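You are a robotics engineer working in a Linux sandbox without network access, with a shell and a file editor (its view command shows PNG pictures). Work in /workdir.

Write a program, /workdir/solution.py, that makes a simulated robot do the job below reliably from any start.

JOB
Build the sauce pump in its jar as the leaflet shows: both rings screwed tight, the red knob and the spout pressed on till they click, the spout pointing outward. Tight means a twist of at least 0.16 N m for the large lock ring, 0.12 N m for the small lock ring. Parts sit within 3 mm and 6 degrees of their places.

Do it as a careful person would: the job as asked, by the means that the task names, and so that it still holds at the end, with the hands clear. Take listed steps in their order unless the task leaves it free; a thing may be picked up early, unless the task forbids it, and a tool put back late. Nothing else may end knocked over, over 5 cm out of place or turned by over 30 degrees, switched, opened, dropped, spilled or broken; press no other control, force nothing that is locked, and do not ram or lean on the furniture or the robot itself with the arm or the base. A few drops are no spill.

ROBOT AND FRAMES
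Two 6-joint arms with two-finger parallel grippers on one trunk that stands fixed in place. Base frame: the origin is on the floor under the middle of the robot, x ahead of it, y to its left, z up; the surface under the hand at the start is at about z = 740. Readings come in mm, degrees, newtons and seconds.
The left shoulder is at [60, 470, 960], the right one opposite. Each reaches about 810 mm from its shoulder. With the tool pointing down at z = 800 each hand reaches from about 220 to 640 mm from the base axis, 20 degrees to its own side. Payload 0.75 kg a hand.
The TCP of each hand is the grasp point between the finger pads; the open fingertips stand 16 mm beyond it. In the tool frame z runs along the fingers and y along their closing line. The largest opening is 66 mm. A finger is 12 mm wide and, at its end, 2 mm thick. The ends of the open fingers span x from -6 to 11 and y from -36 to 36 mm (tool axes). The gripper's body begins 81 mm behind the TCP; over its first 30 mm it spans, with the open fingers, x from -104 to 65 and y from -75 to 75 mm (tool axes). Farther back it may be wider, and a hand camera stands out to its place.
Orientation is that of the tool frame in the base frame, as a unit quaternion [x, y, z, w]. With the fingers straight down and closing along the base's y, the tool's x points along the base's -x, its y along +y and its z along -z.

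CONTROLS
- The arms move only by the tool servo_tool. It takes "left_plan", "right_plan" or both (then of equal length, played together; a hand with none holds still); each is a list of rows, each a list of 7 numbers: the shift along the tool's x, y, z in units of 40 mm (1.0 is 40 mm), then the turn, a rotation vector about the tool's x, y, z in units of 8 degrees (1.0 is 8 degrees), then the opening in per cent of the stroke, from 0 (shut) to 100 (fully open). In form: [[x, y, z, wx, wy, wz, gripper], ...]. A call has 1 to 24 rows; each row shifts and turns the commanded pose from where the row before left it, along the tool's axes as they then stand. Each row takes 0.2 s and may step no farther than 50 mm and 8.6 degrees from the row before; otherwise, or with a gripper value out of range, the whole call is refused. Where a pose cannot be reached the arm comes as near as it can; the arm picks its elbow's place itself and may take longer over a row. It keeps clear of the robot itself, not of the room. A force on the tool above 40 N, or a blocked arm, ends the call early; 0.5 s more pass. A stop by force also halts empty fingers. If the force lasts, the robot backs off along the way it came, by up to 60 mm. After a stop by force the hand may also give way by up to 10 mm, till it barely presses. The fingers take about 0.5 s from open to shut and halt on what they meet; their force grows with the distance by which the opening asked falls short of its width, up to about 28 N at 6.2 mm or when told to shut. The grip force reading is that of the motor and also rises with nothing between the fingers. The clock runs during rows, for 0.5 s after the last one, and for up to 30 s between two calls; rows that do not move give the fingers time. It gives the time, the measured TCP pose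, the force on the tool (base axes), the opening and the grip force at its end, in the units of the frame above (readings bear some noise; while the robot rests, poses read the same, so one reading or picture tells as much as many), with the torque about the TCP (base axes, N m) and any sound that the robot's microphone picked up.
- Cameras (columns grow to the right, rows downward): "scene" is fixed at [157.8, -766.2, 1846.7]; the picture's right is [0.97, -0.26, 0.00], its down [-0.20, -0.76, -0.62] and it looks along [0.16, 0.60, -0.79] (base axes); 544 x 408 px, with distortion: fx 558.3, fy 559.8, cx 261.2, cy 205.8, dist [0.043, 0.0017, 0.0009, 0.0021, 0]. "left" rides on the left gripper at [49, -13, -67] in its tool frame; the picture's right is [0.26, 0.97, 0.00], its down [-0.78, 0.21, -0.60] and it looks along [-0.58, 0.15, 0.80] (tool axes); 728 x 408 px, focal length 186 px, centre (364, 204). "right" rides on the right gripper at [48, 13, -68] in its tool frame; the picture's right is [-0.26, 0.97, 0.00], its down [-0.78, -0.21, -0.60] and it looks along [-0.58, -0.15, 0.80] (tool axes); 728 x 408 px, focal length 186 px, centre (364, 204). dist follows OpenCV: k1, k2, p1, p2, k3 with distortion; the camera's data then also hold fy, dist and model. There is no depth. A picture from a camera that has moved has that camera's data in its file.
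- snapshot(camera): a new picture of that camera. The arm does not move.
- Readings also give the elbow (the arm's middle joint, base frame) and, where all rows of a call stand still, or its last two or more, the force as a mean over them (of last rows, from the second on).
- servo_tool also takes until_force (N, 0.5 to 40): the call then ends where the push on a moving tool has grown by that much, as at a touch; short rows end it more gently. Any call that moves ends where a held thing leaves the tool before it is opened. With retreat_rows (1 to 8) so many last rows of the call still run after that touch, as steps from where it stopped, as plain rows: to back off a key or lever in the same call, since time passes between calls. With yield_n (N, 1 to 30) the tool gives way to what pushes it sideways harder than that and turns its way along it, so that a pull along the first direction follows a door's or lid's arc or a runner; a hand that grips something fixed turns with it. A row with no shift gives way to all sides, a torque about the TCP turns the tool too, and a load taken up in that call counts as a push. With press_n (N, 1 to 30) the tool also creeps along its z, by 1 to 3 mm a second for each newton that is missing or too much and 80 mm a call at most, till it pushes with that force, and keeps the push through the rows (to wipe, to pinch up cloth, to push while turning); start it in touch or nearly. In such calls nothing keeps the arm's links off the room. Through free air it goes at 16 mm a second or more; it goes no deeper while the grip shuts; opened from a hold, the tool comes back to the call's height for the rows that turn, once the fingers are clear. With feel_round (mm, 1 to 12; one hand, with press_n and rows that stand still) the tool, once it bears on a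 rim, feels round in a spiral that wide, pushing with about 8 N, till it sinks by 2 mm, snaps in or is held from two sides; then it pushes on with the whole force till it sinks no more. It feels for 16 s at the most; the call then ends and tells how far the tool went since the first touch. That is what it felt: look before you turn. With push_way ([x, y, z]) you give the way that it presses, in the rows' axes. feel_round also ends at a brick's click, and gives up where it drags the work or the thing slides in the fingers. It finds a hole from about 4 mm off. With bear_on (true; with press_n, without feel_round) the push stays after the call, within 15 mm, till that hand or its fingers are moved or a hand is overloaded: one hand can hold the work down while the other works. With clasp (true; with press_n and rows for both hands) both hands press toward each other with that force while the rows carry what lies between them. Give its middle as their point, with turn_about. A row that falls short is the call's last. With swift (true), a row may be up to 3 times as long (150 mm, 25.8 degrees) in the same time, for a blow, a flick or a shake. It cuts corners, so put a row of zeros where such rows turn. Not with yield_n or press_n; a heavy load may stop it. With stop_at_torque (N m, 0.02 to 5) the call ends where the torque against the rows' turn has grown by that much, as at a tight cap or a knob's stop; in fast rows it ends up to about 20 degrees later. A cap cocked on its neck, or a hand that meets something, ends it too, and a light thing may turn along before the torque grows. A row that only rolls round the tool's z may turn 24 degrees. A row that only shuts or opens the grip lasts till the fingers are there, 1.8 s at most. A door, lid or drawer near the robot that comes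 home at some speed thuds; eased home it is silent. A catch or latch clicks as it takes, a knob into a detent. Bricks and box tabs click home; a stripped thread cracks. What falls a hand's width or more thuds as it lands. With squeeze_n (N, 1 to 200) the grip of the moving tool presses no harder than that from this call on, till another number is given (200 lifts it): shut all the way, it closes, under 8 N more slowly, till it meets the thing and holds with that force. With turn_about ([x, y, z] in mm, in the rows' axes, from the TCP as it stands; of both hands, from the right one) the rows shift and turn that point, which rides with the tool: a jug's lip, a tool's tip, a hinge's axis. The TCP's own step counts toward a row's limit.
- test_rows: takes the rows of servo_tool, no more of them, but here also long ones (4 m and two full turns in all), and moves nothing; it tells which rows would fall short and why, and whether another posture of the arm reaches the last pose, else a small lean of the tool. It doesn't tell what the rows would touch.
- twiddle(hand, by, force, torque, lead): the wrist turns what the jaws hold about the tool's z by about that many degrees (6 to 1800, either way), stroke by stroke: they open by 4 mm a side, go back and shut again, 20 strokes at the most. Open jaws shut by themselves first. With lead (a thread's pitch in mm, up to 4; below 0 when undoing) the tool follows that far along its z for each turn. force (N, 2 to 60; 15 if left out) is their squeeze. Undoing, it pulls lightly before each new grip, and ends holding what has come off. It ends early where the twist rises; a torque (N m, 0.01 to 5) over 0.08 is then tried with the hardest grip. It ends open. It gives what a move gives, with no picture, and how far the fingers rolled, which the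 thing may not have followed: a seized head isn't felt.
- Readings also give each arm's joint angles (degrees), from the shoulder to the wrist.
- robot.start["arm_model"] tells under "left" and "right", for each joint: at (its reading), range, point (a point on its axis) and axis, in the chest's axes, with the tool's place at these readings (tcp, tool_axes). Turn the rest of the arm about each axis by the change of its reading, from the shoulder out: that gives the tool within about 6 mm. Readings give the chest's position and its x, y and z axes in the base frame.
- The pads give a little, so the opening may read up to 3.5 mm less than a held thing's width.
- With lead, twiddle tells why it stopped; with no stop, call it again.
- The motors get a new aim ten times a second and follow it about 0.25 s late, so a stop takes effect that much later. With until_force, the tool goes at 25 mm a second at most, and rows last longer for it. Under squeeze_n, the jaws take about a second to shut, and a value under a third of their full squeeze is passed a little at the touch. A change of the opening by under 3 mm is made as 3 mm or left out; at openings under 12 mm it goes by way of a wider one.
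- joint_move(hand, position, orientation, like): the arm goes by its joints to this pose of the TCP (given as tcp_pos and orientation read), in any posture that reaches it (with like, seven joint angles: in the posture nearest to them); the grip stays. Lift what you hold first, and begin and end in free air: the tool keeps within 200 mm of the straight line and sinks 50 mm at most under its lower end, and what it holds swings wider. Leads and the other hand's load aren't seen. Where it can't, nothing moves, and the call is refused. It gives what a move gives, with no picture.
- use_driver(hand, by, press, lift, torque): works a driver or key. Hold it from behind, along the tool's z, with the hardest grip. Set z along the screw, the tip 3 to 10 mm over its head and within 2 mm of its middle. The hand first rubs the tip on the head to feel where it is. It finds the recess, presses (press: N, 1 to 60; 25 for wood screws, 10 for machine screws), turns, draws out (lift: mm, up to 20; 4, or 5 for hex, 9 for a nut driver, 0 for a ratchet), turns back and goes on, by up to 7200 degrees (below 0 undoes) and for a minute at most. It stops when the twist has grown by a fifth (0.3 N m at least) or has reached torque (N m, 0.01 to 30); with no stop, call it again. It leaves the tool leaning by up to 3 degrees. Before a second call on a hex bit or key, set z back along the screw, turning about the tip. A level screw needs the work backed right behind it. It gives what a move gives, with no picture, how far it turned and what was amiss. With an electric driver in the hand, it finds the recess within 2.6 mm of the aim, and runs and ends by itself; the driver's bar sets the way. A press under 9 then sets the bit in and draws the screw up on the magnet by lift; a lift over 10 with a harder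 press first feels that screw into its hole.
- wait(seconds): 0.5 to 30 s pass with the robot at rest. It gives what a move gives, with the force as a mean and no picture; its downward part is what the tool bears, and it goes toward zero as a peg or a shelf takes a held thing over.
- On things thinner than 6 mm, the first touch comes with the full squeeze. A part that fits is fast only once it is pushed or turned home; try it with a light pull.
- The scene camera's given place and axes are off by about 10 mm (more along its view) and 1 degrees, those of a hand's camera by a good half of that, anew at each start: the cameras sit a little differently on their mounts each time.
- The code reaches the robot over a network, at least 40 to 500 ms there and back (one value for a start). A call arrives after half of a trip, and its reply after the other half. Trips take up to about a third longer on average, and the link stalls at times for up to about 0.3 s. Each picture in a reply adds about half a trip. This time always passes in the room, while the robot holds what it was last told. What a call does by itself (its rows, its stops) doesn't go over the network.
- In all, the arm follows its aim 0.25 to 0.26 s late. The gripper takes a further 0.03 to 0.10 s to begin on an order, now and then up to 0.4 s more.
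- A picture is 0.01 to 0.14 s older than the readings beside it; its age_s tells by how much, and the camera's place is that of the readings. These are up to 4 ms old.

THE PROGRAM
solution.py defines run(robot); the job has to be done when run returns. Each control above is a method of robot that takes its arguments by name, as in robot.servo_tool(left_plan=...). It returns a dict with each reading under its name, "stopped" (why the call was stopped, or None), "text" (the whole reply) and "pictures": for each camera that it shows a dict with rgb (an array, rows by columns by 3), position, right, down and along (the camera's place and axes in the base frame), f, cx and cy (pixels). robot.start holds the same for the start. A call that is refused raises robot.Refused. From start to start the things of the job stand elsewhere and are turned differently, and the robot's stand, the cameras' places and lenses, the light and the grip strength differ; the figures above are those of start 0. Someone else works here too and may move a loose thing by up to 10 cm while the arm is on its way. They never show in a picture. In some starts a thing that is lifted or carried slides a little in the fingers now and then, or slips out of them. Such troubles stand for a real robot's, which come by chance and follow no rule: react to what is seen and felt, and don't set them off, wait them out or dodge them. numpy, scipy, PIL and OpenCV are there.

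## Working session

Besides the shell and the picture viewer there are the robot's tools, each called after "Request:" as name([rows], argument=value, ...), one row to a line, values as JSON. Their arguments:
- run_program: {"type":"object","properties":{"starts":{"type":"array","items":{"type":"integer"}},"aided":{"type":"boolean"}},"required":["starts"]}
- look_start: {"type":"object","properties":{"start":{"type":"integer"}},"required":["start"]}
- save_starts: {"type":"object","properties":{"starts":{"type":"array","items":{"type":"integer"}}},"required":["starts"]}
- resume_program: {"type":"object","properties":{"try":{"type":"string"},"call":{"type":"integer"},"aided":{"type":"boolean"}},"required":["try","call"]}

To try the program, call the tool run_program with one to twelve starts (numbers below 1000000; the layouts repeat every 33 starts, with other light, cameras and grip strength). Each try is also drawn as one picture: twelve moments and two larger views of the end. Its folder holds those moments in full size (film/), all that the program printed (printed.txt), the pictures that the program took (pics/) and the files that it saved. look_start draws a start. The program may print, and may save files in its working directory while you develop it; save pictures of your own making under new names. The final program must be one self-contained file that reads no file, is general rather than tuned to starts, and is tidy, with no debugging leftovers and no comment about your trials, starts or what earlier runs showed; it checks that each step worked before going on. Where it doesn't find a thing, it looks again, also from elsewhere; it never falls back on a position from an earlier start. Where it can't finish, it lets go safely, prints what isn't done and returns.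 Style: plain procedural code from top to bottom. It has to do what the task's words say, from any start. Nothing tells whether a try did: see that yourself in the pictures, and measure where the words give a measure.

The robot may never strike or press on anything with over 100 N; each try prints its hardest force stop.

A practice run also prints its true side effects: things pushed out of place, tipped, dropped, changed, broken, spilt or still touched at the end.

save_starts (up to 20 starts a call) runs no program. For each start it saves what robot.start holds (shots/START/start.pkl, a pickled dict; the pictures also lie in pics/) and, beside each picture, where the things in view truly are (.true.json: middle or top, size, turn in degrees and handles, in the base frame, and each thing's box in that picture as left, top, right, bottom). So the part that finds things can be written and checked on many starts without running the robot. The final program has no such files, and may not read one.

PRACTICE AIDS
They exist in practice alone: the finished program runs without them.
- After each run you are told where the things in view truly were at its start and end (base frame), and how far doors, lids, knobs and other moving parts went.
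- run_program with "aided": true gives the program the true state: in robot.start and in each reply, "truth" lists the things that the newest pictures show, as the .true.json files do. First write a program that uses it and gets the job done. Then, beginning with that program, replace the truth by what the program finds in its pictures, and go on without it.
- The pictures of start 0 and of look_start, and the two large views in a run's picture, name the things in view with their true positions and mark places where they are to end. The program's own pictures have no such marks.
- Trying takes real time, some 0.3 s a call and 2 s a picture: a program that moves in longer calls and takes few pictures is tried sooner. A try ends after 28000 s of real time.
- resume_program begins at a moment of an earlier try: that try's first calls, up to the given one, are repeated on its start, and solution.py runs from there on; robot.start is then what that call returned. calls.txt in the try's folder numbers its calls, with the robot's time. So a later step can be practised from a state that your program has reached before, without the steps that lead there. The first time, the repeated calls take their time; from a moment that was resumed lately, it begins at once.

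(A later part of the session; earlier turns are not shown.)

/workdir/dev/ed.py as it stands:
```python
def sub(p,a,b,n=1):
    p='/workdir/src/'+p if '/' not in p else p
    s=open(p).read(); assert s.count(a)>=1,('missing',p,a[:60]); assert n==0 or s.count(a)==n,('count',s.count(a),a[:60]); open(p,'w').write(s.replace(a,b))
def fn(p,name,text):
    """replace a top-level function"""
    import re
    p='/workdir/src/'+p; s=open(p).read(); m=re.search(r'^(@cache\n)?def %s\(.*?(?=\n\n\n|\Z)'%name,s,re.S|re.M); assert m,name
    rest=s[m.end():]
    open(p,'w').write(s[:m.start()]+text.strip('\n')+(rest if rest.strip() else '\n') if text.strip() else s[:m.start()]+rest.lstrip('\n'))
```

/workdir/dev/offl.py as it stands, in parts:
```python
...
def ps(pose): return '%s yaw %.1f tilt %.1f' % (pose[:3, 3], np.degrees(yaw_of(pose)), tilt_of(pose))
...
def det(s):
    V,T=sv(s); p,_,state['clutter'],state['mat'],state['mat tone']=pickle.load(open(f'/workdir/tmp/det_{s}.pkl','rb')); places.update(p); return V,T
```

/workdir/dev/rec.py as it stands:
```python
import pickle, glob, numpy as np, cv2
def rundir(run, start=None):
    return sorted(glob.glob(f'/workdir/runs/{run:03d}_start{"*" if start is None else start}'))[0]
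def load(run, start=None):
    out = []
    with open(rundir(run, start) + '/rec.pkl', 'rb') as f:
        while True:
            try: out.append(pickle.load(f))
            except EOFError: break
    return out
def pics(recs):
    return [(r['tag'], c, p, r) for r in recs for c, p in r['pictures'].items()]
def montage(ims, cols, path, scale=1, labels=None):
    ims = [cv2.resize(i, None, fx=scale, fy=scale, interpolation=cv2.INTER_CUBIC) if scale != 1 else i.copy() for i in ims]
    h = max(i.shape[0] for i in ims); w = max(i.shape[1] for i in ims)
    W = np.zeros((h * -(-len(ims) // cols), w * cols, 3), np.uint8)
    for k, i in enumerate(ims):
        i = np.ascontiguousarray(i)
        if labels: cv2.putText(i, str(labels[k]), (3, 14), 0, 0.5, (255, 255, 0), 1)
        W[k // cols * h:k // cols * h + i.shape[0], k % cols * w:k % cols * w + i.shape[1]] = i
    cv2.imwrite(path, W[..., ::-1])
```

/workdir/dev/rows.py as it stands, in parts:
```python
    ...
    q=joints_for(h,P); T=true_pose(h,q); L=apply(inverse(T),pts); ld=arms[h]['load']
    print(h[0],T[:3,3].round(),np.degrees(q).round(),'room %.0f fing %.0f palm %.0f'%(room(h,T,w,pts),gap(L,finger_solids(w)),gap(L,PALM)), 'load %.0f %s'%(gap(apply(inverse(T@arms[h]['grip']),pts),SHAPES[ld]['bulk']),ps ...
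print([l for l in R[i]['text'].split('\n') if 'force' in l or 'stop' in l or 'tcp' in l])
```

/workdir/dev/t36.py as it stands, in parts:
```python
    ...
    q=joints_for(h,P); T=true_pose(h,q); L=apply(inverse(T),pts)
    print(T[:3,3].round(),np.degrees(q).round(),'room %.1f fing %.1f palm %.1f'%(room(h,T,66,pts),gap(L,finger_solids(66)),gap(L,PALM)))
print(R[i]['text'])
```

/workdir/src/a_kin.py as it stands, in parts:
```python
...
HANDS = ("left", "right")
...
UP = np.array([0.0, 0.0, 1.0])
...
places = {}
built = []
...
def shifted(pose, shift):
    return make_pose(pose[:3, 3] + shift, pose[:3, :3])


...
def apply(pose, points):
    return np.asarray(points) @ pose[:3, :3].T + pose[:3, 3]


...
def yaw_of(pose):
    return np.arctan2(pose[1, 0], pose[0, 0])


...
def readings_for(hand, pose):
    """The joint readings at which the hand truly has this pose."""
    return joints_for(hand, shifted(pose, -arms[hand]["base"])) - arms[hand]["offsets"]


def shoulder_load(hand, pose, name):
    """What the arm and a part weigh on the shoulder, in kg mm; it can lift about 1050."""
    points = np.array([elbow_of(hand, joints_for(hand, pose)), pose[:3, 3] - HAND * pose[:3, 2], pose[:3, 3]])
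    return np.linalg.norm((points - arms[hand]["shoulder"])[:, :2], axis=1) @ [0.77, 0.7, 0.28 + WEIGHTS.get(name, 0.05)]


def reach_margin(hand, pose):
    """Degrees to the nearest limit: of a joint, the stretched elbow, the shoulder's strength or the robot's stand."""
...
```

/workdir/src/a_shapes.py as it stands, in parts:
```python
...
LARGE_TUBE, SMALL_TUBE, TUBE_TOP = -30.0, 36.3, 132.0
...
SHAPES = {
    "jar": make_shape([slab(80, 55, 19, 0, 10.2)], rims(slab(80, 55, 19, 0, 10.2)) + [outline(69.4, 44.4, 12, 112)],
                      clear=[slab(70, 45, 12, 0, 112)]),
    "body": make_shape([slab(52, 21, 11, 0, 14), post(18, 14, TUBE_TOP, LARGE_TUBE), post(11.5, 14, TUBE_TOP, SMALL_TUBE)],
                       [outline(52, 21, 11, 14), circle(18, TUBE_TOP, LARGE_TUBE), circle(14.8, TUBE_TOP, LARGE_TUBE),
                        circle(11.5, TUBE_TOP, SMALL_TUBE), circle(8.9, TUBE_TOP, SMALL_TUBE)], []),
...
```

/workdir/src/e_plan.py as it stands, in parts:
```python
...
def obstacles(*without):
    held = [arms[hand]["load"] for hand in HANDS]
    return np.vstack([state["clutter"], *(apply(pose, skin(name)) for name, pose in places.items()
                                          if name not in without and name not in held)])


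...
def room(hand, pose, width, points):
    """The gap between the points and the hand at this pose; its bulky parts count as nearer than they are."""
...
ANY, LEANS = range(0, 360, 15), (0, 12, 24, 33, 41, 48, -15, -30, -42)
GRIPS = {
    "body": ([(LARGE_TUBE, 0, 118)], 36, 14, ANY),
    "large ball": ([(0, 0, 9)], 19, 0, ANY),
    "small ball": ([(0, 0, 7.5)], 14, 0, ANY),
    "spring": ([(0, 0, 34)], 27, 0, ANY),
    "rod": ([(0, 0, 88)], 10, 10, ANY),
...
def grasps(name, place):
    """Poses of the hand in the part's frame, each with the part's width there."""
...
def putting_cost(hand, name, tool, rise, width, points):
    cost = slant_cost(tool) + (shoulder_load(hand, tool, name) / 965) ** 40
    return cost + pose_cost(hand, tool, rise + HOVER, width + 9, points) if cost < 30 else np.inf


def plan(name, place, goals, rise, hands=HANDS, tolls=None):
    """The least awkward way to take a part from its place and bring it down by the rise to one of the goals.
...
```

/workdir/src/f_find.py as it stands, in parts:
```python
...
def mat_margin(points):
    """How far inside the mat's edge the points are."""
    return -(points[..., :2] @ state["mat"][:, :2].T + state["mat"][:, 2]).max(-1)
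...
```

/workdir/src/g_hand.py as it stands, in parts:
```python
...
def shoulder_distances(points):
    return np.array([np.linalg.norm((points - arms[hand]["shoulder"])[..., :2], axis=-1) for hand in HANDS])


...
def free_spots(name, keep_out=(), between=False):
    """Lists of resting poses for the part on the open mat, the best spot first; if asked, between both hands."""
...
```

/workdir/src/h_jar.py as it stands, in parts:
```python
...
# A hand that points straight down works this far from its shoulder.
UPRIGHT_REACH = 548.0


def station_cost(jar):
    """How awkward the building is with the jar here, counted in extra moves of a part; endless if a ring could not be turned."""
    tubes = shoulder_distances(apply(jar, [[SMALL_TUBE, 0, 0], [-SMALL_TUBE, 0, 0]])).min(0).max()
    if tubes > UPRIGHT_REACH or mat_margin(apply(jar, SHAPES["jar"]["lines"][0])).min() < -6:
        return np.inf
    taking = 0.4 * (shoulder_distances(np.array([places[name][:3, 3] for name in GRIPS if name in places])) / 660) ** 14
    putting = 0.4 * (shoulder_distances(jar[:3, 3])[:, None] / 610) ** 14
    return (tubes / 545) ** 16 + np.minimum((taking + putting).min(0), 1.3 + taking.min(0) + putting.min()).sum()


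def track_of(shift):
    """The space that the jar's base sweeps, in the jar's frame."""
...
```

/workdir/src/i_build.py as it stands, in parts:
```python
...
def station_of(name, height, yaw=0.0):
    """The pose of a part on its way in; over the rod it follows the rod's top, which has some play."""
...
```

```bash
cd /workdir; cat src/i_build.py; cat dev/e18.py dev/wrap.py dev/build.sh dev/sim.py
```

```text
# ---------------------------------------------------------------- building

BODY_IN_JAR, ROD_TOP = 16.0, 197.5
# The steps of the leaflet. For each part, on the pump body: its tube, the heights at which it has to find
# its way in, the height at which it is let go and the height at which it ends.
STEPS = {
    "body": (0, [96], 0, 0),
    "large ball": (LARGE_TUBE, [TUBE_TOP], 136, 14),
    "small ball": (SMALL_TUBE, [TUBE_TOP], 136, 14),
    "spring": (LARGE_TUBE, [TUBE_TOP], 112, 37.5),
    "rod": (LARGE_TUBE, [TUBE_TOP], 84, 82.5),
    "lid": (0, [ROD_TOP, TUBE_TOP - 5, 97], 90, 90),
    "bush": (LARGE_TUBE, [ROD_TOP, TUBE_TOP], 124.7, 124.7),
    "large ring": (LARGE_TUBE, [ROD_TOP, 136], 119, 112),
    "small ring": (SMALL_TUBE, [TUBE_TOP], 119, 112),
    "first collar": (LARGE_TUBE, [ROD_TOP], 148.5, 147.5),
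    "second collar": (LARGE_TUBE, [ROD_TOP], 158.8, 157.8),
    "spout": (SMALL_TUBE, [TUBE_TOP], 122, 116),
    "knob": (LARGE_TUBE, [ROD_TOP], 190, 186),
}
TIGHT = {"large ring": 0.16, "small ring": 0.12}
ROOMY = ("body", "large ball", "small ball")
ON_ROD = ("bush", "first collar", "second collar", "knob")


def pump_frame():
    return places["body"] if "body" in built else places["jar"] @ upright(0, 0, BODY_IN_JAR)


def station_of(name, height, yaw=0.0):
    """The pose of a part on its way in; over the rod it follows the rod's top, which has some play."""
    pose = pump_frame() @ upright(STEPS[name][0], 0, height, yaw)
    if name in ON_ROD and height > ROD_TOP - 25:
        pose[:2, 3] = apply(places["rod"], [0, 0, 115])[:2]
    if name == "lid" and height < 110:
        pose = upright(*places["jar"][:2, 3], pose[2, 3], yaw_of(pose) + wrap(2 * (yaw_of(places["jar"]) - yaw_of(pose))) / 2)
    return pose


def height_of(name):
    return places[name][2, 3] - pump_frame()[2, 3]


def pump_shape(*more):
    """The tubes and what sits fast on them as one shape in the pump's frame, and the names of these parts."""
    names = [name for name in built if name in ("body", "bush", *TIGHT, *more)] or ["jar"]
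    joined = {"solids": [], "sides": [], "lines": []}
    for name in names:
        pose = inverse(pump_frame()) @ places[name]
        joined["lines"] += [apply(pose, line) for line in SHAPES[name]["lines"]]
        for key in ("solids", "sides"):
            joined[key] += [solid(*(apply(pose, ring) for ring in piece["rings"])) for piece in SHAPES[name][key]]
    return make_shape(**joined), names


def refit_pump(views, shift):
    """Corrects the place of the jar and of all that is in it; returns the share of edges that were found."""
    shares = []
    for (shape, names), spread, search in ((pump_shape("lid"), shift, 14), (pump_shape(), 1, 0)):
        before = pump_frame()
        frame = upright(*before[:2, 3], state["table"] + BODY_IN_JAR, yaw_of(before)) if search else before
        correction, share, count = fit_edges(shape, [frame] * len(views), views, [spread, spread, 0.5, 0, 0, spread / 80], names, search)
        for name in ["jar", *built]:
            places[name] = frame @ correction @ inverse(before) @ places[name]
            for view in views:
                view["things"][name] = places[name], SHAPES[name]["solids"]
        shares.append(share)
        log('   pump', ps(pump_frame()), 'moved', correction[:3, 3], 'share %.2f n %d' % (share, count))  #dev
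    return shares[0]


def viewpoint(hand, pose):
    """A pose near the given one from which the camera sees the pump past the load."""
    arm, found = arms[hand], [(0, pose)]
    side, points, (shape, names) = unit(pose[:3, 1] * [1, 1, 0]), obstacles(), pump_shape()
    for ahead, aside in ((20, 0), (35, 0), (15, 45), (15, -45), (0, 90), (0, -90)):
        tool = shifted(pose, ahead * np.cross(side, UP) + aside * side + 6 * UP)
        if reach_margin(hand, tool) > 1 and room(hand, tool, arm["width"], points) > 5:
            things = {name: (tool @ arm["grip"] if name == arm["load"] else place, SHAPES[name]["solids"]) for name, place in places.items()}
            view = {**state["view"], "tool": tool, "pose": tool @ arm["mount"], "width": arm["width"], "things": things}
            found.append((len(visible_edges(shape, pump_frame(), view, names)) / (1 + abs(aside) / 70 + ahead / 200), tool))
    return max(found, key=lambda item: item[0])[1]


def feel_in(hand):
    """Lets the hand feel round for the opening under its load."""
    way = true_pose(hand)[:3, :3].T @ -UP
    take_readings(state["robot"].servo_tool(**{hand + "_plan": [[0.0] * 7] * 4}, press_n=7, feel_round=4, push_way=way.tolist()))
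    forget_command(hand)


def insert(hand, name, yaw):
    """Brings the held part over its place and lowers it, past each edge on its way, to where it is let go."""
    _, gates, release, _ = STEPS[name]
    TAG[0] = 'put ' + name  #dev
    go(hand, viewpoint(hand, tool_for(hand, station_of(name, gates[0] + HOVER, yaw))))
    views = []
    for shift in (3, 1):
        holds(hand)
        views.append(look(hand))
        refit_load(hand, views[-1])
        if shift > 1 or name not in ("body", "lid"):
            refit_pump(views, shift)
        if name in ON_ROD:
            refit("rod", views, [0.6, 0.6, 0.5, 0.02, 0.02, 0] if name == "bush" else [0.6, 0.6, 0.5, 0.006, 0.006, 0], 8)
        move(hand, tool_for(hand, station_of(name, gates[0] + 11 + 2 * shift, yaw)), stride=15)
    for gate in gates:
        tip = arms[hand]["grip"][:3, 3]
        settle(hand, tool_for(hand, station_of(name, gate + 5, yaw)), tip, 1.5 if name in ROOMY else 0.6, (4,) if gate == gates[0] else (14, 5))
        say_gate(name, hand, gate)  #dev
        if release > gate:
            return
        move(hand, aim_at(hand, tool_for(hand, station_of(name, max(gate - 10, release), yaw)), tip), stride=7, force=0 * UP)
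        log('   past gate %.1f' % height_of(name), arms[hand]["force"])  #dev
        if gate - release > 8 and height_of(name) > gate - 3.5:
            feel_in(hand)
            log('   felt %.1f' % height_of(name), arms[hand]["force"]); say_truth(name)  #dev
            if height_of(name) > gate - 3:
                raise RuntimeError("the %s does not go in" % name)
    holds(hand)
    move(hand, aim_at(hand, tool_for(hand, station_of(name, release, yaw)), tip), stride=9, force=-UP)
    if height_of(name) > release + 3:
        press(hand, 4)
    log('   down %.1f' % height_of(name), arms[hand]["force"]); say_truth(name)  #dev


def press(hand, force):
    """Pushes straight down from where the hand is; True if something clicks."""
    move(hand, true_pose(hand), force=-force * UP)
    return bool(state["reply"].get("heard"))


def press_home(hand):
    """Pushes the held part down, harder and harder, till it clicks."""
    start = true_pose(hand)
    for force in (6, 12, 16, 20, 23, 26, 29, 0):
        stopped = move(hand, shifted(start, (true_pose(hand) - start)[2, 3] * UP), force=-force * UP)
        heard = state["reply"].get("heard")
        log('   pushed', force, stopped, heard, height_of(arms[hand]["load"]), arms[hand]["force"])  #dev
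        if heard or stopped:
            move(hand, shifted(start, (true_pose(hand) - start)[2, 3] * UP), force=0 * UP)
            break
    return "snap" in str(heard) or "click" in str(heard)


def seat_error(hand, name):
    """Looks at a part that has been let go in its place; returns how far it stands above where it should end."""
    views = [look(hand)]
    pose = true_pose(hand)
    move(hand, raised(hand, shifted(pose, 45 * unit(np.cross(pose[:3, 1], UP))), pose[2, 3] + 10))
    views.append(look(hand))
    if name == "body":
        refit_pump(views, 2)
        share = refit(name, views, [2, 2, 3, 0.02, 0.02, 0.03])
    else:
        refit_pump(views, 2)
        share = refit(name, views, [0.7, 0.7, 4, 0.015, 0.015, 0 if name in ROUND else 0.01 if name == "lid" else 0.06])
    log('   SEAT', name, '%.1f' % (height_of(name) - STEPS[name][3]), 'tilt %.1f' % tilt_of(places[name])); say_truth(name, 'jar', 'body')  #dev
    return height_of(name) - STEPS[name][3] if share > 0.15 else np.inf


def free_arc(hand, name, point, opening):
    """The hand upright over the point at the start of its widest free turn, and that turn in degrees."""
    points, start = obstacles(name, "body"), make_pose(point, pointing(0))
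    start = start @ upright(0, 0, 0, np.radians(-160) - readings_for(hand, start)[5])
    best, run = (start, 0), 0
    for angle in range(0, 321, 10):
        pose = start @ upright(0, 0, 0, np.radians(angle))
        run = run + 10 if reach_margin(hand, shifted(pose, 30 * UP)) > 0 and room(hand, pose, opening, points) > -3 else 0
        best = max(best, (pose @ upright(0, 0, 0, np.radians(10 - run)), run - 10), key=lambda found: found[1])
    return best


def screw(name):
    """Turns a ring down stroke by stroke until it takes well over the twist that counts as tight."""
    opening, height = GRIPS[name][1] + 10, {"large ring": 142, "small ring": 133}[name]
    hand = nearest_hand(places[name][:3, 3])
    start, arc = free_arc(hand, name, station_of(name, height)[:3, 3], opening)
    TAG[0] = 'screw ' + name; log('SCREW', name, hand, arc)  #dev
    if arc < 60:
        raise RuntimeError("there is no room to turn the %s" % name)
    make_way(hand)
    arms[hand]["opening"] = opening
    go(hand, raised(hand, start, start[2, 3] + (85 if name == "large ring" else 40)))
    move(hand, shifted(start, 35 * UP), stride=15)
    refit_pump([look(hand)], 2)
    start[:3, 3] = station_of(name, height)[:3, 3]
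    turned, stopped = 0, None
    while not stopped and turned < 1700:
        settle(hand, start, 0 * UP, 1.3, () if turned else (20, 6))
        set_opening(hand, 0, squeeze_n=20)
        before, rest = arms[hand]["joints"][5], state["reply"][hand + "_moment"][2]
        stopped = roll(hand, arc, 16, stop_at_torque=1.4 * TIGHT[name])
        turned += np.degrees(arms[hand]["joints"][5] - before)
        log('   stroke', turned, stopped, 'moment', rest, state["reply"][hand + "_moment"], arms[hand]["force"], arms[hand]["width"]); say_truth(name, 'jar')  #dev
        for _ in range(6 if stopped else 0):
            roll(hand, 1.5, 1)
            log('   more', np.degrees(arms[hand]["joints"][5] - before), state["reply"][hand + "_moment"])  #dev
            if state["reply"][hand + "_moment"][2] > TIGHT[name] + 0.14:
                break
        set_opening(hand, opening)
        roll(hand, -np.degrees(arms[hand]["joints"][5] - before), 23)
    back_off(hand, 85 if name == "large ring" else 45)
    if not stopped:
        raise RuntimeError("the %s does not get tight" % name)
    return hand


def press_spout():
    """Takes the loose spout from above, turns it outward and presses it home."""
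    goal, points, ways = station_of("spout", height_of("spout")), obstacles("spout"), []
    for hand in HANDS:
        for heading, lean in [(heading, lean) for heading in (0, 180) for lean in (0, 12, -12, 24, -24)]:
            grasp = grasp_at([0, 0, 26], pointing(heading, lean))
            cost = sum(pose_cost(hand, pose @ grasp, 60, 37, points) for pose in (places["spout"], goal))
            ways.append((cost + abs(lean) / 5, hand, grasp))
    cost, hand, grasp = min(ways, key=lambda way: way[0])
    TAG[0] = 'press spout'; log('PRESS SPOUT', hand, cost, ps(goal @ grasp))  #dev
    if cost == np.inf:
        raise RuntimeError("the spout cannot be taken from above")
    make_way(hand)
    arms[hand]["opening"] = 50
    go(hand, shifted(places["spout"] @ grasp, 62 * UP))
    views = [look(hand)]
    refit_pump(views, 2)
    refit("spout", views, [1, 1, 1.5, 0.03, 0.03, 0.06])
    settle(hand, places["spout"] @ grasp, within=0.8, heights=(40, 20, 5))
    grip(hand, "spout", grasp, 23)
    refit_load(hand, look(hand))
    move(hand, tool_for(hand, station_of("spout", height_of("spout"))), stride=8, force=-2 * UP)
    clicked = press_home(hand)
    let_go(hand)
    return hand, clicked


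def make_reachable(name, onward):
    """Moves a part, or what stands in its way, so that it can be taken better; False if nothing can be moved."""
    return (any(park(name, between=between, onward=onward) for between in (name in ROUND, name not in ROUND))
            or park(name, between=True) or any(map(park, loose_neighbours(name, 38))) or park(name))


def take(name):
    """Picks a part up so that it can go to its place, by way of free spots if need be; returns the hand and its yaw there."""
    _, gates, release, _ = STEPS[name]
    angles = ANY if name in ROUND else {"body": (0, 180), "lid": (0,), "spout": range(-75, 76, 15)}[name]
    state["leeway"] = 0
    for _ in range(8):
        onward = turns_of(station_of(name, release), angles), gates[0] - release
        way = plan(name, places[name], *onward)
        if way["cost"] < np.inf:
            if pick(name, way):
                return way["hand"], yaw_of(way["goal"]) - yaw_of(pump_frame())
        elif not (log('RELAY', name) or make_reachable(name, onward)):
            if state["leeway"]:
                break
            state["leeway"] = 4
    raise RuntimeError("the %s cannot be picked up" % name)


def install(name):
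    hand, yaw = take(name)
    insert(hand, name, yaw)
    clicked = name != "knob" or press_home(hand)
    let_go(hand)
    places[name] = station_of(name, STEPS[name][3] + 6 * (name in ("spout", *TIGHT)), yaw)
    if name in TIGHT:
        seat_error(hand, name)
        checkpoint('loose ' + name)  #dev
        hand = screw(name)
        places[name] = station_of(name, STEPS[name][3])
    if name == "spout":
        checkpoint('loose ' + name)  #dev
        hand, clicked = press_spout()
    if name not in ("large ball", "small ball", "spring"):
        error = seat_error(hand, name)
        if name == "body":
            places[name] = upright(*places[name][:3, 3], yaw_of(places[name]))
        elif name != "rod":
            places[name] = station_of(name, STEPS[name][3])
    built.append(name)
    checkpoint(name)  #dev


def look_round(robot):
    """Calibrates the hand cameras and finds the parts, the mat and what else stands on it."""
    start_arms(robot)
    views = [view_of(hand, robot.start["pictures"][hand]) for hand in HANDS] + survey(FIRST_SURVEY)
    if calibrate(views) < 600:
        views += survey(FIRST_SURVEY[::-1])
        calibrate(views)
    views += survey(SECOND_SURVEY)
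    guesses = find_parts(views)
    state["table"] = np.median([pose[2, 3] for name, pose in places.items() if name != "spout"])
    find_clutter(views)
    for name in [name for name in guesses if name != "drying block"]:
        search(name, middle_of(name, guesses[name]))
        find_clutter(views)
    for name in places: log('FOUND', name, ps(places[name])); say_truth(name)  #dev
    checkpoint('survey')  #dev
def main(robot):
    look_round(robot)
    place_jar(); checkpoint('jar')
    for name in STEPS: install(name)
    for hand in HANDS: go(hand, home_pose(hand))
    print('done')
import pickle as _pk, time as _time, traceback as _tb
np.set_printoptions(precision=2, suppress=True, linewidth=200)
def log(*a):
    with open('log.txt', 'a') as f: print('%6.1f #%d' % (state.get('reply', {}).get('clock', 0), _N[0]), *a, file=f)
_N = [0]; _T = {}; TAG = ['']
def _keep(r, name, kw):
    d = dict(r); d['tag'] = TAG[0]; d['call'] = (name, kw); d['n'] = _N[0]
    d['arms'] = {h: {k: v for k, v in arms[h].items() } for h in HANDS}; d['places'] = dict(places); d['built'] = list(built)
    with open('rec.pkl', 'ab') as f: _pk.dump(d, f)
    seen = set()
    for t in r.get('truth') or []:
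        n = t['name'] + (' 2' if t['name'] in seen else ''); seen.add(t['name']); _T[n] = t
class _Proxy:
    def __init__(s, robot):
        s._r = robot; s.start = robot.start; s.Refused = robot.Refused; _keep(robot.start, 'start', {})
    def __getattr__(s, name):
        def call(**kw):
            r = getattr(s._r, name)(**kw); _N[0] += 1; _keep(r, name, kw)
            extra = [l for l in r['text'].split('\n') if l and not l.startswith(('left_', 'right_', 'clock', 'chest', 'left joints', 'right joints'))]
            if name != 'snapshot' and (extra or r['stopped']): log('   >>', name, r['stopped'], extra)
            return r
        return call
def run(robot):
    t = _time.time()
    try: main(_Proxy(robot))
    except Exception:
        log(_tb.format_exc()); print(_tb.format_exc().splitlines()[-1][:200])
    log('real time', round(_time.time() - t))
#!/bin/sh
cd /workdir; cat src/[a-y]_*.py dev/wrap.py dev/aid.py "$1" > solution.py; python3 -m py_compile solution.py
"""kinematic dry run of the whole plan on cached layouts"""
exec(open("/workdir/dev/offl.py").read())
import traceback
cv2.setNumThreads(1)
TAG=['']; LOG=[]; VERB='-v' in sys.argv
def log(*a):
    if a and str(a[0]).split()[0] in ('PICK','PARK','SLIDE','STATION','RELAY','SCREW','PRESS'):
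        LOG.append(a)
        if VERB: print(*a)
def say_truth(*a): pass
def checkpoint(*a): pass
def say_gate(*a): pass
PLAY=PLAY*0; SAG=SAG*0; STIFFNESS=STIFFNESS*1e6
def send(commands,**o):
    for h,p in commands.items():
        arms[h]['command']=p[-1]; arms[h]['joints']=joints_for(h,p[-1]); arms[h]['lag']=np.zeros(6)
        if arms[h]['load']: places[arms[h]['load']]=true_pose(h)@arms[h]['grip']
        else: arms[h]['width']=arms[h]['opening'] or 3
    return 'torque' if 'stop_at_torque' in o else None
def look(h): return {'things':{}}
def sighted(h,n): return 0
def holds(h): arms[h]['width']=arms[h]['span']
def refit_load(*a): pass
def refit(*a): return 1
def refit_pump(*a): return 1
def search(*a): pass
def renew_command(h): pass
def draw(s):
    im=np.full((330,620,3),255,np.uint8); f=lambda p:np.column_stack([310-p[:,1]/2,330-(p[:,0]-160)/2]).astype(int)
    def dots(p,c):
        q=f(p); q=q[(q>=0).all(1)&(q<[620,330]).all(1)]; im[q[:,1],q[:,0]]=c
    dots(state['clutter'],(150,150,150)); g=make_scan([],(160,820),(-620,620),2)['grid'].reshape(-1,3); dots(g[abs(mat_margin(g))<1.2],(0,160,0))
    for n,P in places.items():
        dots(apply(P,skin(n)),(255,0,0) if n=='jar' else (0,0,255) if 'block' in n else (0,0,0))
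        if n not in built: cv2.putText(im,''.join(w[:2] for w in n.split()),tuple(f(P[None,:3,3])[0]+[6,-6]),0,.35,(160,0,160),1)
    cv2.imwrite(f'/workdir/tmp/sim_{s}.png',im[...,::-1]); pickle.dump((dict(places),list(built)),open(f'/workdir/tmp/sim_{s}.pkl','wb'))
for s in [int(a) for a in sys.argv[1:] if a.isdigit()]:
    det(s); LOG.clear(); state['reply']={h+k:np.zeros(3) for h in HANDS for k in('_moment','_finger_force')}; state['reply']['heard']='snap'; t=time.time(); err=''
    for h in HANDS: arms[h]['lag']=np.zeros(6)
    try:
        place_jar()
        for n in STEPS: install(n)
    except Exception as e:
        err='FAIL '+repr(e)+' at '+TAG[0]
        draw(s)
        if VERB or not isinstance(e,RuntimeError): traceback.print_exc()
    print(s,'%.0fs'%(time.time()-t),places['jar'][:2,3].round(),'parks',[a[1] for a in LOG if a[0]=='PARK'],'relays',[a[1] for a in LOG if a[0]=='RELAY'],'arcs',[a[3] for a in LOG if a[0]=='SCREW'],
          'hard',[(a[1],a[3][5:]) for a in LOG if a[0]=='PICK' and float(a[3][5:])>17],err,flush=True)
```

```bash
cd /workdir; cat dev/par.sh; cat dev/offl.py; cat dev/aid.py; ls tmp/sim_*.png; cat /tmp/bash_jobs.1000/f7b255cab031/cmd 2>/dev/null | head -40
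```

```text
#!/bin/sh
# par.sh script starts... : runs on two cores
export OMP_NUM_THREADS=1 OPENBLAS_NUM_THREADS=1
s=$1; shift; cd /workdir; echo "$@" | tr ' ' '\n' | xargs -P2 -n1 python3 $s 2>&1 | sort -n -s -k1,1
import sys, time, os; sys.path.insert(0,'/workdir/dev')
from rec import *
import glob
for _f in sorted(glob.glob('/workdir/src/[a-y]_*.py')): exec(compile(open(_f).read(),_f,'exec'),globals())
np.set_printoptions(precision=2, suppress=True, linewidth=200)
def old_views(R, usecam=False):
    out=[]; last=None
    for h in HANDS:
        arms[h].update(shoulder=np.array([60.,470 if h=='left' else -470,960]),offsets=np.zeros(6),base=np.zeros(3))
        arms[h]['given mount']=arms[h]['mount']=inverse(read_pose(R[0],h))@camera_pose(R[0]['pictures'][h])
        ms=[inverse(read_pose(R[i-1],h))@camera_pose(r['pictures'][h]) for i,r in enumerate(R) if i and h in r['pictures'] and 'clock' in R[i-1]]
        arms[h]['given mount']=arms[h]['mount']=make_pose(np.median([m[:3,3] for m in ms],0),Rotation.from_matrix([m[:3,:3] for m in ms]).mean().as_matrix())
    for r in R:
        if 'clock' in r: last=r
        for h,p in r['pictures'].items():
            if h=='scene': continue
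            T=camera_pose(p)@inverse(arms[h]['given mount'])
            if not usecam: T[:3,3]=last[h+'_tcp_pos']
            out.append(place_view(dict(hand=h,rgb=p['rgb'],f=p['f'],centre=np.array([p['cx']-.5,p['cy']-.5]),joints=joints_for(h,T),tag=r['tag'],things={},truth=r.get('truth'),width=last[h+'_grip_width'])))
    return out
def check_marks(V,truth):
    E=[]
    for t in truth:
        if t['name'] not in ('portion collar','plunger knob','guide bush'): continue
        c=np.array(t['centre']); c[2]=np.mean(t['foot_top_z']); A=np.zeros((3,3));b=np.zeros(3);n=0
        for v in V:
            im=v['rgb'].astype(float); r,g,bl=im[...,0],im[...,1],im[...,2]
            m={'portion collar':(r>g*1.02)&(g>bl*1.9)&(g>r*.6)&(r>60),'plunger knob':(r>1.7*g)&(r>50),'guide bush':(bl>g*1.15)&(bl>1.5*r)&(bl>30)}[t['name']]
            u=project(v,c); k,lab,st,ce=cv2.connectedComponentsWithStats(m.astype(np.uint8))
            if k<2 or not(30<u[0]<700 and 20<u[1]<150): continue
            i=1+np.argmin(np.linalg.norm(ce[1:]-u,axis=1))
            if np.linalg.norm(ce[i]-u)>5 or st[i,4]<40: continue
            d=v['pose'][:3,:3]@pixel_rays(v,st[i,:2]+st[i,2:4]/2-.5); P=np.eye(3)-np.outer(d,d); A+=P;b+=P@v['pose'][:3,3];n+=1
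        if n>3: E.append(np.linalg.solve(A,b)-c)
    return np.array(E)
REF={26:{'left':[.87,.02,.01,1.33,3.34,-1.44,-.93,-2.27,2.32,-.18,.11,-.33],'right':[1.54,.08,-.05,-.42,-3.52,2.48,-6.59,-.15,-.88,.57,-.65,.63]},
     0:{'left':[.03,-.15,-.11,-1.16,-.83,-1.74,-4.57,7.63,1.66,.55,-.26,-.4],'right':[.86,-.05,-.01,-3.36,.47,.47,-.06,-2.62,-3.93,.21,-.11,0]}}
def use_ref(s,V):
    for h in HANDS:
        v=np.array(REF[s][h],float); v[:6]=np.radians(v[:6]); v[9:]=np.radians(v[9:])
        arms[h]['offsets']=v[:6]; arms[h]['mount']=arms[h]['given mount']@small_pose(v[6:])
    for v in V: place_view(v)
def crop(v,c,r,n=400,gamma=0.7):
    u=project(v,np.array(c,float)); d=np.linalg.norm(np.array(c)-v['pose'][:3,3]); R=r*v['f']/((np.array(c)-v['pose'][:3,3])@v['pose'][:3,2]); k=n/2/R
    M=np.array([[k,0,n/2-k*u[0]],[0,k,n/2-k*u[1]]])
    im=cv2.warpAffine(v['rgb'],M,(n,n),flags=cv2.INTER_CUBIC)
    return (255*(im/255.)**gamma).astype(np.uint8),M
def reset_cal():
    for h in HANDS: arms[h].update(offsets=np.zeros(6),base=np.zeros(3),mount=arms[h]['given mount'])
def show_cal():
    for h in HANDS:
        m=inverse(arms[h]['given mount'])@arms[h]['mount']
        print(' ',h[0],np.degrees(arms[h]['offsets']),m[:3,3],np.degrees(Rotation.from_matrix(m[:3,:3]).as_rotvec()))
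class _Rob: pass
def new_views(R, cal=None):
    rob=_Rob(); rob.start=R[0]; start_arms(rob); out=[]
    if cal:
        for h in HANDS: arms[h].update(cal[h])
    for r in R:
        if 'clock' in r: take_readings(r)
        for h,p in r['pictures'].items():
            if h!='scene': out.append({**view_of(h,p),'tag':r['tag'],'truth':r.get('truth'),'n':r['n']})
    return out
import pickle
NAMES = {'pump jar': 'jar', 'pump body': 'body', 'large valve ball': 'large ball', 'small valve ball': 'small ball', 'pump spring': 'spring',
         'piston rod': 'rod', 'pump lid': 'lid', 'guide bush': 'bush', 'portion collar': 'first collar', 'portion collar 2': 'second collar',
         'large lock ring': 'large ring', 'small lock ring': 'small ring', 'plunger knob': 'knob', 'pump spout': 'spout'}
def log(*a): pass
def ps(pose): return '%s yaw %.1f tilt %.1f' % (pose[:3, 3], np.degrees(yaw_of(pose)), tilt_of(pose))
def sv(s):
    V,T,A=pickle.load(open(f'/workdir/tmp/sv_{s}.pkl','rb')); places.clear(); built.clear()
    for h in HANDS: arms[h].update(A[h])
    state['view']=V[0]
    return V,{NAMES.get(k,k):t for k,t in T.items()}
def det(s):
    V,T=sv(s); p,_,state['clutter'],state['mat'],state['mat tone']=pickle.load(open(f'/workdir/tmp/det_{s}.pkl','rb')); places.update(p); return V,T
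import os as _os
NAMES = {'pump jar': 'jar', 'pump body': 'body', 'large valve ball': 'large ball', 'small valve ball': 'small ball', 'pump spring': 'spring',
         'piston rod': 'rod', 'pump lid': 'lid', 'guide bush': 'bush', 'portion collar': 'first collar', 'portion collar 2': 'second collar',
         'large lock ring': 'large ring', 'small lock ring': 'small ring', 'plunger knob': 'knob', 'pump spout': 'spout'}
def truth_places(T):
    clutter = [np.zeros((0, 3))]
    for n, t in T.items():
        c = np.array(t['centre'], float); yaw = np.radians(t['yaw'])
        if n in NAMES:
            m = NAMES[n]
            places[m] = upright(c[0], c[1], 740, 0 if m in ROUND else yaw)
            if m == 'spout':
                R = turn(2, yaw) @ turn(0, np.radians(t['tilt'])); places[m] = make_pose(c - R @ [31, 0, 33], R)
        elif max(t['size']) < 200:
            g = np.stack(np.meshgrid(*[np.linspace(-s / 2, s / 2, int(s / 8) + 2) for s in t['size']]), -1).reshape(-1, 3)
            clutter.append(apply(upright(*c, yaw), g))
    state['clutter'] = np.vstack(clutter)
def checkpoint(tag=''):
    d = ({k: v for k, v in state.items() if k != 'robot'}, arms, places, built)
    _pk.dump(d, open('ck_%d.pkl' % _N[0], 'wb')); log('CHECKPOINT', tag)
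def restore(robot, path):
    s, a, p, b = _pk.load(open(path, 'rb')); state.update(s); state['robot'] = robot
    for h in HANDS: arms[h].update(a[h])
    places.update(p); built.extend(b); _N[0] = int(path.split('_')[-1][:-4])
def say_truth(*names):
    for n, m in NAMES.items():
        if m in names and n in _T: log('      truth', m, _T[n]['centre'], 'yaw', _T[n]['yaw'], 'tilt', _T[n]['tilt'])
def ps(pose): return '%s yaw %.1f tilt %.1f' % (pose[:3, 3], np.degrees(yaw_of(pose)), tilt_of(pose))
def start_number(): return int(_os.getcwd().split('start')[-1])
def cached_survey(robot):
    s = start_number()
    V, T, A = _pk.load(open('/workdir/tmp/sv_%d.pkl' % s, 'rb'))
    p, _, state['clutter'], state['mat'], state['mat tone'] = _pk.load(open('/workdir/tmp/det_%d.pkl' % s, 'rb'))
    for h in HANDS: arms[h].update(A[h]); arms[h].update(_pk.load(open('/workdir/tmp/cmd.pkl', 'rb'))[s][h])
    places.update(p); state.update(robot=robot, view=V[0]); _T.update(T); _N[0] = 46
    state['table'] = np.median([places[n][2, 3] for n in ROUND])
    take_readings(robot.start if 'clock' in robot.start else robot.wait(seconds=0.5))
def truth_of(m):
    ts = [_T[n] for n in _T if NAMES.get(n) == m or 'collar' in m and 'collar' in n]
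    return min(ts, key=lambda t: np.linalg.norm(t['centre'] - middle_of(m))) if ts else None
def say_truth(*names):
    for m in names:
        t = truth_of(m) if m in places else next((_T[n] for n in _T if NAMES.get(n) == m), None)
        if t: log('      truth', m, t['centre'], 'yaw', t['yaw'], 'tilt', t['tilt'])
def say_gate(name, hand, gate):
    t, b = truth_of(name), truth_of('body' if built else 'jar')
    if not (t and b): return log('   GATE', name, gate)
    B = upright(*b['centre'][:2], 756, np.radians(b['yaw']))
    if np.cos(yaw_of(B) - yaw_of(pump_frame())) < 0: B = B @ upright(0, 0, 0, np.pi)
    m = apply(inverse(pump_frame()) @ places[name], (31, 0, 33) if name == 'spout' else SHAPES[name]['middle'])
    e = np.array(t['centre']) - apply(B, m); y = unit(true_pose(hand)[:3, 1] * [1, 1, 0])
    log('   GATE', name, gate, 'err', np.array([e @ np.cross(y, UP), e @ y, e[2]]), 'tilt', t['tilt'], 'lean %.0f' % (lean_of(true_pose(hand)) * -np.sign(true_pose(hand)[2, 0])))
tmp/sim_100.png
tmp/sim_101.png
tmp/sim_103.png
tmp/sim_104.png
tmp/sim_105.png
tmp/sim_110.png
tmp/sim_111.png
tmp/sim_113.png
tmp/sim_114.png
tmp/sim_117.png
tmp/sim_118.png
tmp/sim_120.png
tmp/sim_123.png
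tmp/sim_127.png
tmp/sim_128.png
tmp/sim_130.png
```

View /workdir/tmp/sim_111.png

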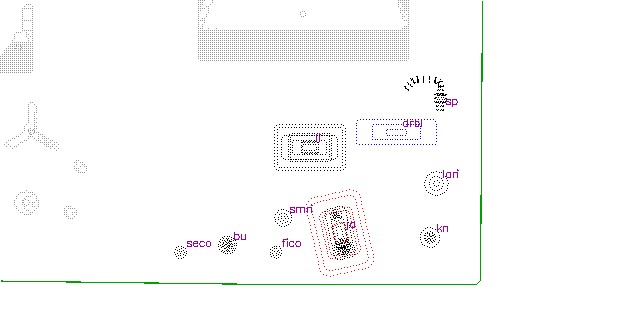

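```bash
cd /workdir; cat > tmp/q.py <<'EOF'
exec(open("/workdir/dev/offl.py").read())
det(111); p,b=pickle.load(open('/workdir/tmp/sim_111.pkl','rb')); places.clear(); places.update(p); built[:]=b
print(built, ps(places['jar']), ps(places['body']), ps(places['lid']))
name='lid'; goal=station_of(name,90); around=obstacles(name)
for hand in HANDS:
  for (x,h,l),(g,w) in zip([(x,h,l) for x in (0,-15,15) for h in (0,180) for l in LEANS],grasps(name,places[name])):
    tool=goal@g; c=putting_cost(hand,name,tool,107.5,w,around)
    if x==0 or c<np.inf: print(hand,x,h,l,'%.1f'%c,'margin',[round(reach_margin(hand,shifted(tool,z*UP)),1) for z in (0,129.5)],'room %.1f'%room(hand,tool,59,around),'load %.0f'%shoulder_load(hand,tool,name),np.degrees(readings_for(hand,tool)).round())
EOF
python3 tmp/q.py
```

```text
['body', 'large ball', 'small ball', 'spring', 'rod'] [354.   -60.   742.35] yaw 12.8 tilt 0.0 [354.   -60.   758.35] yaw 12.8 tilt 0.0 [525.   0. 740.] yaw -90.0 tilt 0.0
left 0 0 0 inf margin [np.float64(-11.1), np.float64(-11.1)] room -15.6 load 929 [-59.  68.  11.  -4. 103. -75.]
left 0 0 12 inf margin [np.float64(-11.1), np.float64(-11.1)] room -8.8 load 921 [-63.  68.  11.   8. 100. -77.]
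left 0 0 24 inf margin [np.float64(9.0), np.float64(-11.1)] room -10.0 load 906 [-67.  59.  32.  20.  88. -84.]
left 0 0 33 inf margin [np.float64(10.4), np.float64(-11.1)] room -8.0 load 901 [-70.  58.  37.  29.  85. -89.]
left 0 0 41 inf margin [np.float64(10.3), np.float64(-11.1)] room -4.0 load 900 [-72.  58.  40.  37.  83. -94.]
left 0 0 48 inf margin [np.float64(9.5), np.float64(-11.1)] room 0.7 load 900 [-74.  58.  42.  44.  83. -99.]
left 0 0 -15 inf margin [np.float64(-11.1), np.float64(-11.1)] room -19.0 load 942 [-54.  69.  11. -19. 107. -73.]
left 0 0 -30 inf margin [np.float64(-11.1), np.float64(-11.1)] room -4.0 load 958 [-50.  71.  11. -33. 111. -73.]
left 0 0 -42 inf margin [np.float64(-11.1), np.float64(-11.1)] room 6.8 load 971 [-47.  73.  11. -44. 114. -73.]
left 0 180 0 inf margin [np.float64(-11.1), np.float64(-11.1)] room -3.5 load 928 [-59.  68.  11.  -4. 103. 105.]
left 0 180 12 inf margin [np.float64(-11.1), np.float64(-11.1)] room 3.7 load 938 [-55.  68.  11. -16. 106. 106.]
left 0 180 24 inf margin [np.float64(-11.1), np.float64(-11.1)] room 5.4 load 950 [-52.  70.  11. -27. 109. 107.]
left 0 180 33 inf margin [np.float64(-11.1), np.float64(-11.1)] room 4.4 load 960 [-50.  71.  11. -36. 112. 107.]
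left 0 180 41 inf margin [np.float64(-11.1), np.float64(-11.1)] room 4.5 load 968 [-48.  73.  11. -43. 114. 106.]
left 0 180 48 inf margin [np.float64(-11.1), np.float64(-11.1)] room 5.5 load 975 [-46.  74.  11. -50. 116. 106.]
left 0 180 -15 inf margin [np.float64(0.9), np.float64(-11.1)] room -9.5 load 913 [-64.  62.  23.  10.  93. 100.]
left 0 180 -30 inf margin [np.float64(10.2), np.float64(-11.1)] room -9.0 load 902 [-69.  58.  36.  26.  85.  92.]
left 0 180 -42 inf margin [np.float64(10.2), np.float64(-11.1)] room -17.1 load 900 [-73.  58.  41.  38.  83.  85.]
right 0 0 0 inf margin [np.float64(33.0), np.float64(29.3)] room -15.6 load 752 [54. 35. 73.  3. 71. 42.]
right 0 0 12 inf margin [np.float64(38.8), np.float64(43.5)] room -8.8 load 712 [57. 29. 84. -7. 58. 50.]
right 0 0 24 inf margin [np.float64(41.0), np.float64(50.5)] room -10.0 load 679 [ 61.  25.  94. -22.  47.  64.]
right 0 0 33 inf margin [np.float64(35.6), np.float64(53.6)] room -8.0 load 660 [ 64.  24. 100. -37.  42.  79.]
right 0 0 41 inf margin [np.float64(28.7), np.float64(48.6)] room -4.0 load 648 [ 66.  24. 104. -53.  40.  95.]
right 0 0 48 inf margin [np.float64(20.8), np.float64(45.9)] room 0.7 load 643 [ 69.  24. 108. -67.  41. 110.]
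right 0 0 -15 inf margin [np.float64(23.1), np.float64(7.7)] room -19.0 load 808 [50. 45. 57. 12. 90. 37.]
right 0 0 -30 inf margin [np.float64(8.5), np.float64(-11.0)] room -4.0 load 864 [ 47.  60.  33.  21. 112.  38.]
right 0 0 -42 inf margin [np.float64(-11.0), np.float64(-16.0)] room 6.8 load 897 [ 45.  73.  11.  31. 129.  45.]
right 0 180 0 inf margin [np.float64(32.3), np.float64(29.9)] room -3.5 load 747 [  54.   34.   75.    3.   71. -138.]
right 0 180 12 6.7 margin [np.float64(26.2), np.float64(13.6)] room 3.7 load 791 [  51.   42.   62.   10.   86. -142.]
right 0 180 24 inf margin [np.float64(16.4), np.float64(-11.0)] room 5.4 load 837 [  48.   52.   46.   17.  102. -143.]
right 0 180 33 inf margin [np.float64(5.5), np.float64(-11.8)] room 4.4 load 871 [  46.   62.   28.   23.  116. -140.]
right 0 180 41 inf margin [np.float64(-11.0), np.float64(-15.7)] room 4.5 load 893 [  45.   72.   11.   30.  129. -135.]
right 0 180 48 inf margin [np.float64(-11.0), np.float64(-18.8)] room 5.5 load 905 [  44.   74.   11.   35.  133. -133.]
right 0 180 -15 inf margin [np.float64(40.3), np.float64(38.5)] room -9.5 load 698 [  58.   28.   88.  -11.   55. -126.]
right 0 180 -30 inf margin [np.float64(29.5), np.float64(50.7)] room -9.0 load 662 [  63.   24.   99.  -32.   43. -105.]
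right 0 180 -42 inf margin [np.float64(21.6), np.float64(47.9)] room -17.1 load 645 [ 67.  24. 105. -56.  40. -81.]
right -15 0 41 6.5 margin [np.float64(24.5), np.float64(49.2)] room 4.6 load 633 [ 68.  22. 106. -54.  41.  98.]
right -15 0 48 7.0 margin [np.float64(16.3), np.float64(46.9)] room 5.6 load 628 [ 70.  23. 110. -67.  42. 112.]
right 15 180 12 6.6 margin [np.float64(23.2), np.float64(6.1)] room 5.6 load 812 [  50.   45.   56.   10.   88. -143.]
```

```bash
cd /workdir; cat > tmp/q.py <<'EOF'
exec(open("/workdir/dev/offl.py").read())
det(111); p,b=pickle.load(open('/workdir/tmp/sim_111.pkl','rb')); places.clear(); places.update(p); built[:]=b
name='lid'; goal=station_of(name,90); onward=([goal],107.5)
for between in (False,True):
  for poses in islice(free_spots(name,(),between),12):
    t=time.time()
    tolls=[plan(name,pose,*onward)['cost'] for pose in poses]; t1=time.time()-t
    way=plan(name,places[name],poses,4,tolls=tolls)
    print(between,poses[0][:2,3],len(poses),[(round(np.degrees(yaw_of(p))),round(c)) for p,c in zip(poses,tolls) if c<np.inf],way['cost'],'%.1f %.1f'%(t1,time.time()-t))
EOF
python3 tmp/q.py
```

```text
False [450. 195.] 24 [] inf 3.6 3.7
False [465. 150.] 24 [] inf 3.5 3.6
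False [435. 240.] 24 [] inf 3.7 3.8
False [480. 240.] 24 [] inf 3.3 3.4
False [495. 195.] 24 [] inf 3.2 3.3
False [435. 285.] 24 [] inf 3.6 3.7
False [480. 285.] 24 [] inf 3.9 4.0
False [510. 150.] 24 [] inf 2.9 3.0
False [525. 240.] 24 [] inf 3.2 3.3
False [420. 330.] 24 [] inf 3.9 4.0
False [525. 285.] 24 [] inf 3.3 3.4
False [495. 105.] 24 [] inf 3.6 3.7
True [525.   0.] 24 [] inf 1.6 1.7
True [510.  45.] 24 [] inf 2.2 2.3
True [570.   0.] 22 [] inf 0.9 1.0
True [480.  90.] 16 [] inf 1.9 2.0
True [435. 120.] 8 [] inf 1.0 1.1
```

```bash
cd /workdir/dev; cat ed.py; python3 - <<'EOF'
from ed import *
fn('h_jar','station_cost','''def station_cost(jar):
    """How awkward the building is with the jar here, counted in extra moves of a part; endless if a ring could not be turned."""
    tubes = shoulder_distances(apply(jar, [[SMALL_TUBE, 0, 0], [-SMALL_TUBE, 0, 0]])).min(0).max()
    if tubes > UPRIGHT_REACH or mat_margin(apply(jar, SHAPES["jar"]["lines"][0])).min() < -6:
        return np.inf
    names = [name for name in GRIPS if name in places]
    take_within, put_within, steepness, handing_over = np.array([BULKY.get(name, (660, 610, 14, 1.3)) for name in names]).T
    taking = 0.4 * (shoulder_distances(np.array([places[name][:3, 3] for name in names])) / take_within) ** 14
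    putting = 0.4 * (shoulder_distances(jar[:3, 3])[:, None] / put_within) ** steepness
    return (tubes / 545) ** 16 + np.minimum((taking + putting).min(0), handing_over + taking.min(0) + putting.min(0)).sum()
''')
sub('h_jar','UPRIGHT_REACH = 548.0\n','''UPRIGHT_REACH = 548.0
# For the bulky parts: how far from a shoulder they are easily taken and put, how steeply it gets harder,
# and what it costs to pass them to the other hand.
BULKY = {"lid": (590, 545, 30, 6), "body": (620, 570, 24, 3)}
''')
EOF
cd /workdir; grep -n "BULKY" src/*.py | head; (time dev/par.sh dev/sim.py 111 101) 2>&1 | cut -c1-400
```

```text
def sub(p,a,b,n=1):
    p='/workdir/src/'+p if '/' not in p else p
    s=open(p).read(); assert s.count(a)>=1,('missing',p,a[:60]); assert n==0 or s.count(a)==n,('count',s.count(a),a[:60]); open(p,'w').write(s.replace(a,b))
def fn(p,name,text):
    """replace a top-level function"""
    import re
    p='/workdir/src/'+p; s=open(p).read(); m=re.search(r'^(@cache\n)?def %s\(.*?(?=\n\n\n|\Z)'%name,s,re.S|re.M); assert m,name
    rest=s[m.end():]
    open(p,'w').write(s[:m.start()]+text.strip('\n')+(rest if rest.strip() else '\n') if text.strip() else s[:m.start()]+rest.lstrip('\n'))
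Still running in the background as job /tmp/bash_jobs.1000/6bc2ca33ae52 (pid 9706).Traceback (most recent call last):
  File "<stdin>", line 2, in <module>
  File "/workdir/dev/ed.py", line 7, in fn
    p='/workdir/src/'+p; s=open(p).read(); m=re.search(r'^(@cache\n)?def %s\(.*?(?=\n\n\n|\Z)'%name,s,re.S|re.M); assert m,name
                           ~~~~^^^
FileNotFoundError: [Errno 2] No such file or directory: '/workdir/src/h_jar'
```

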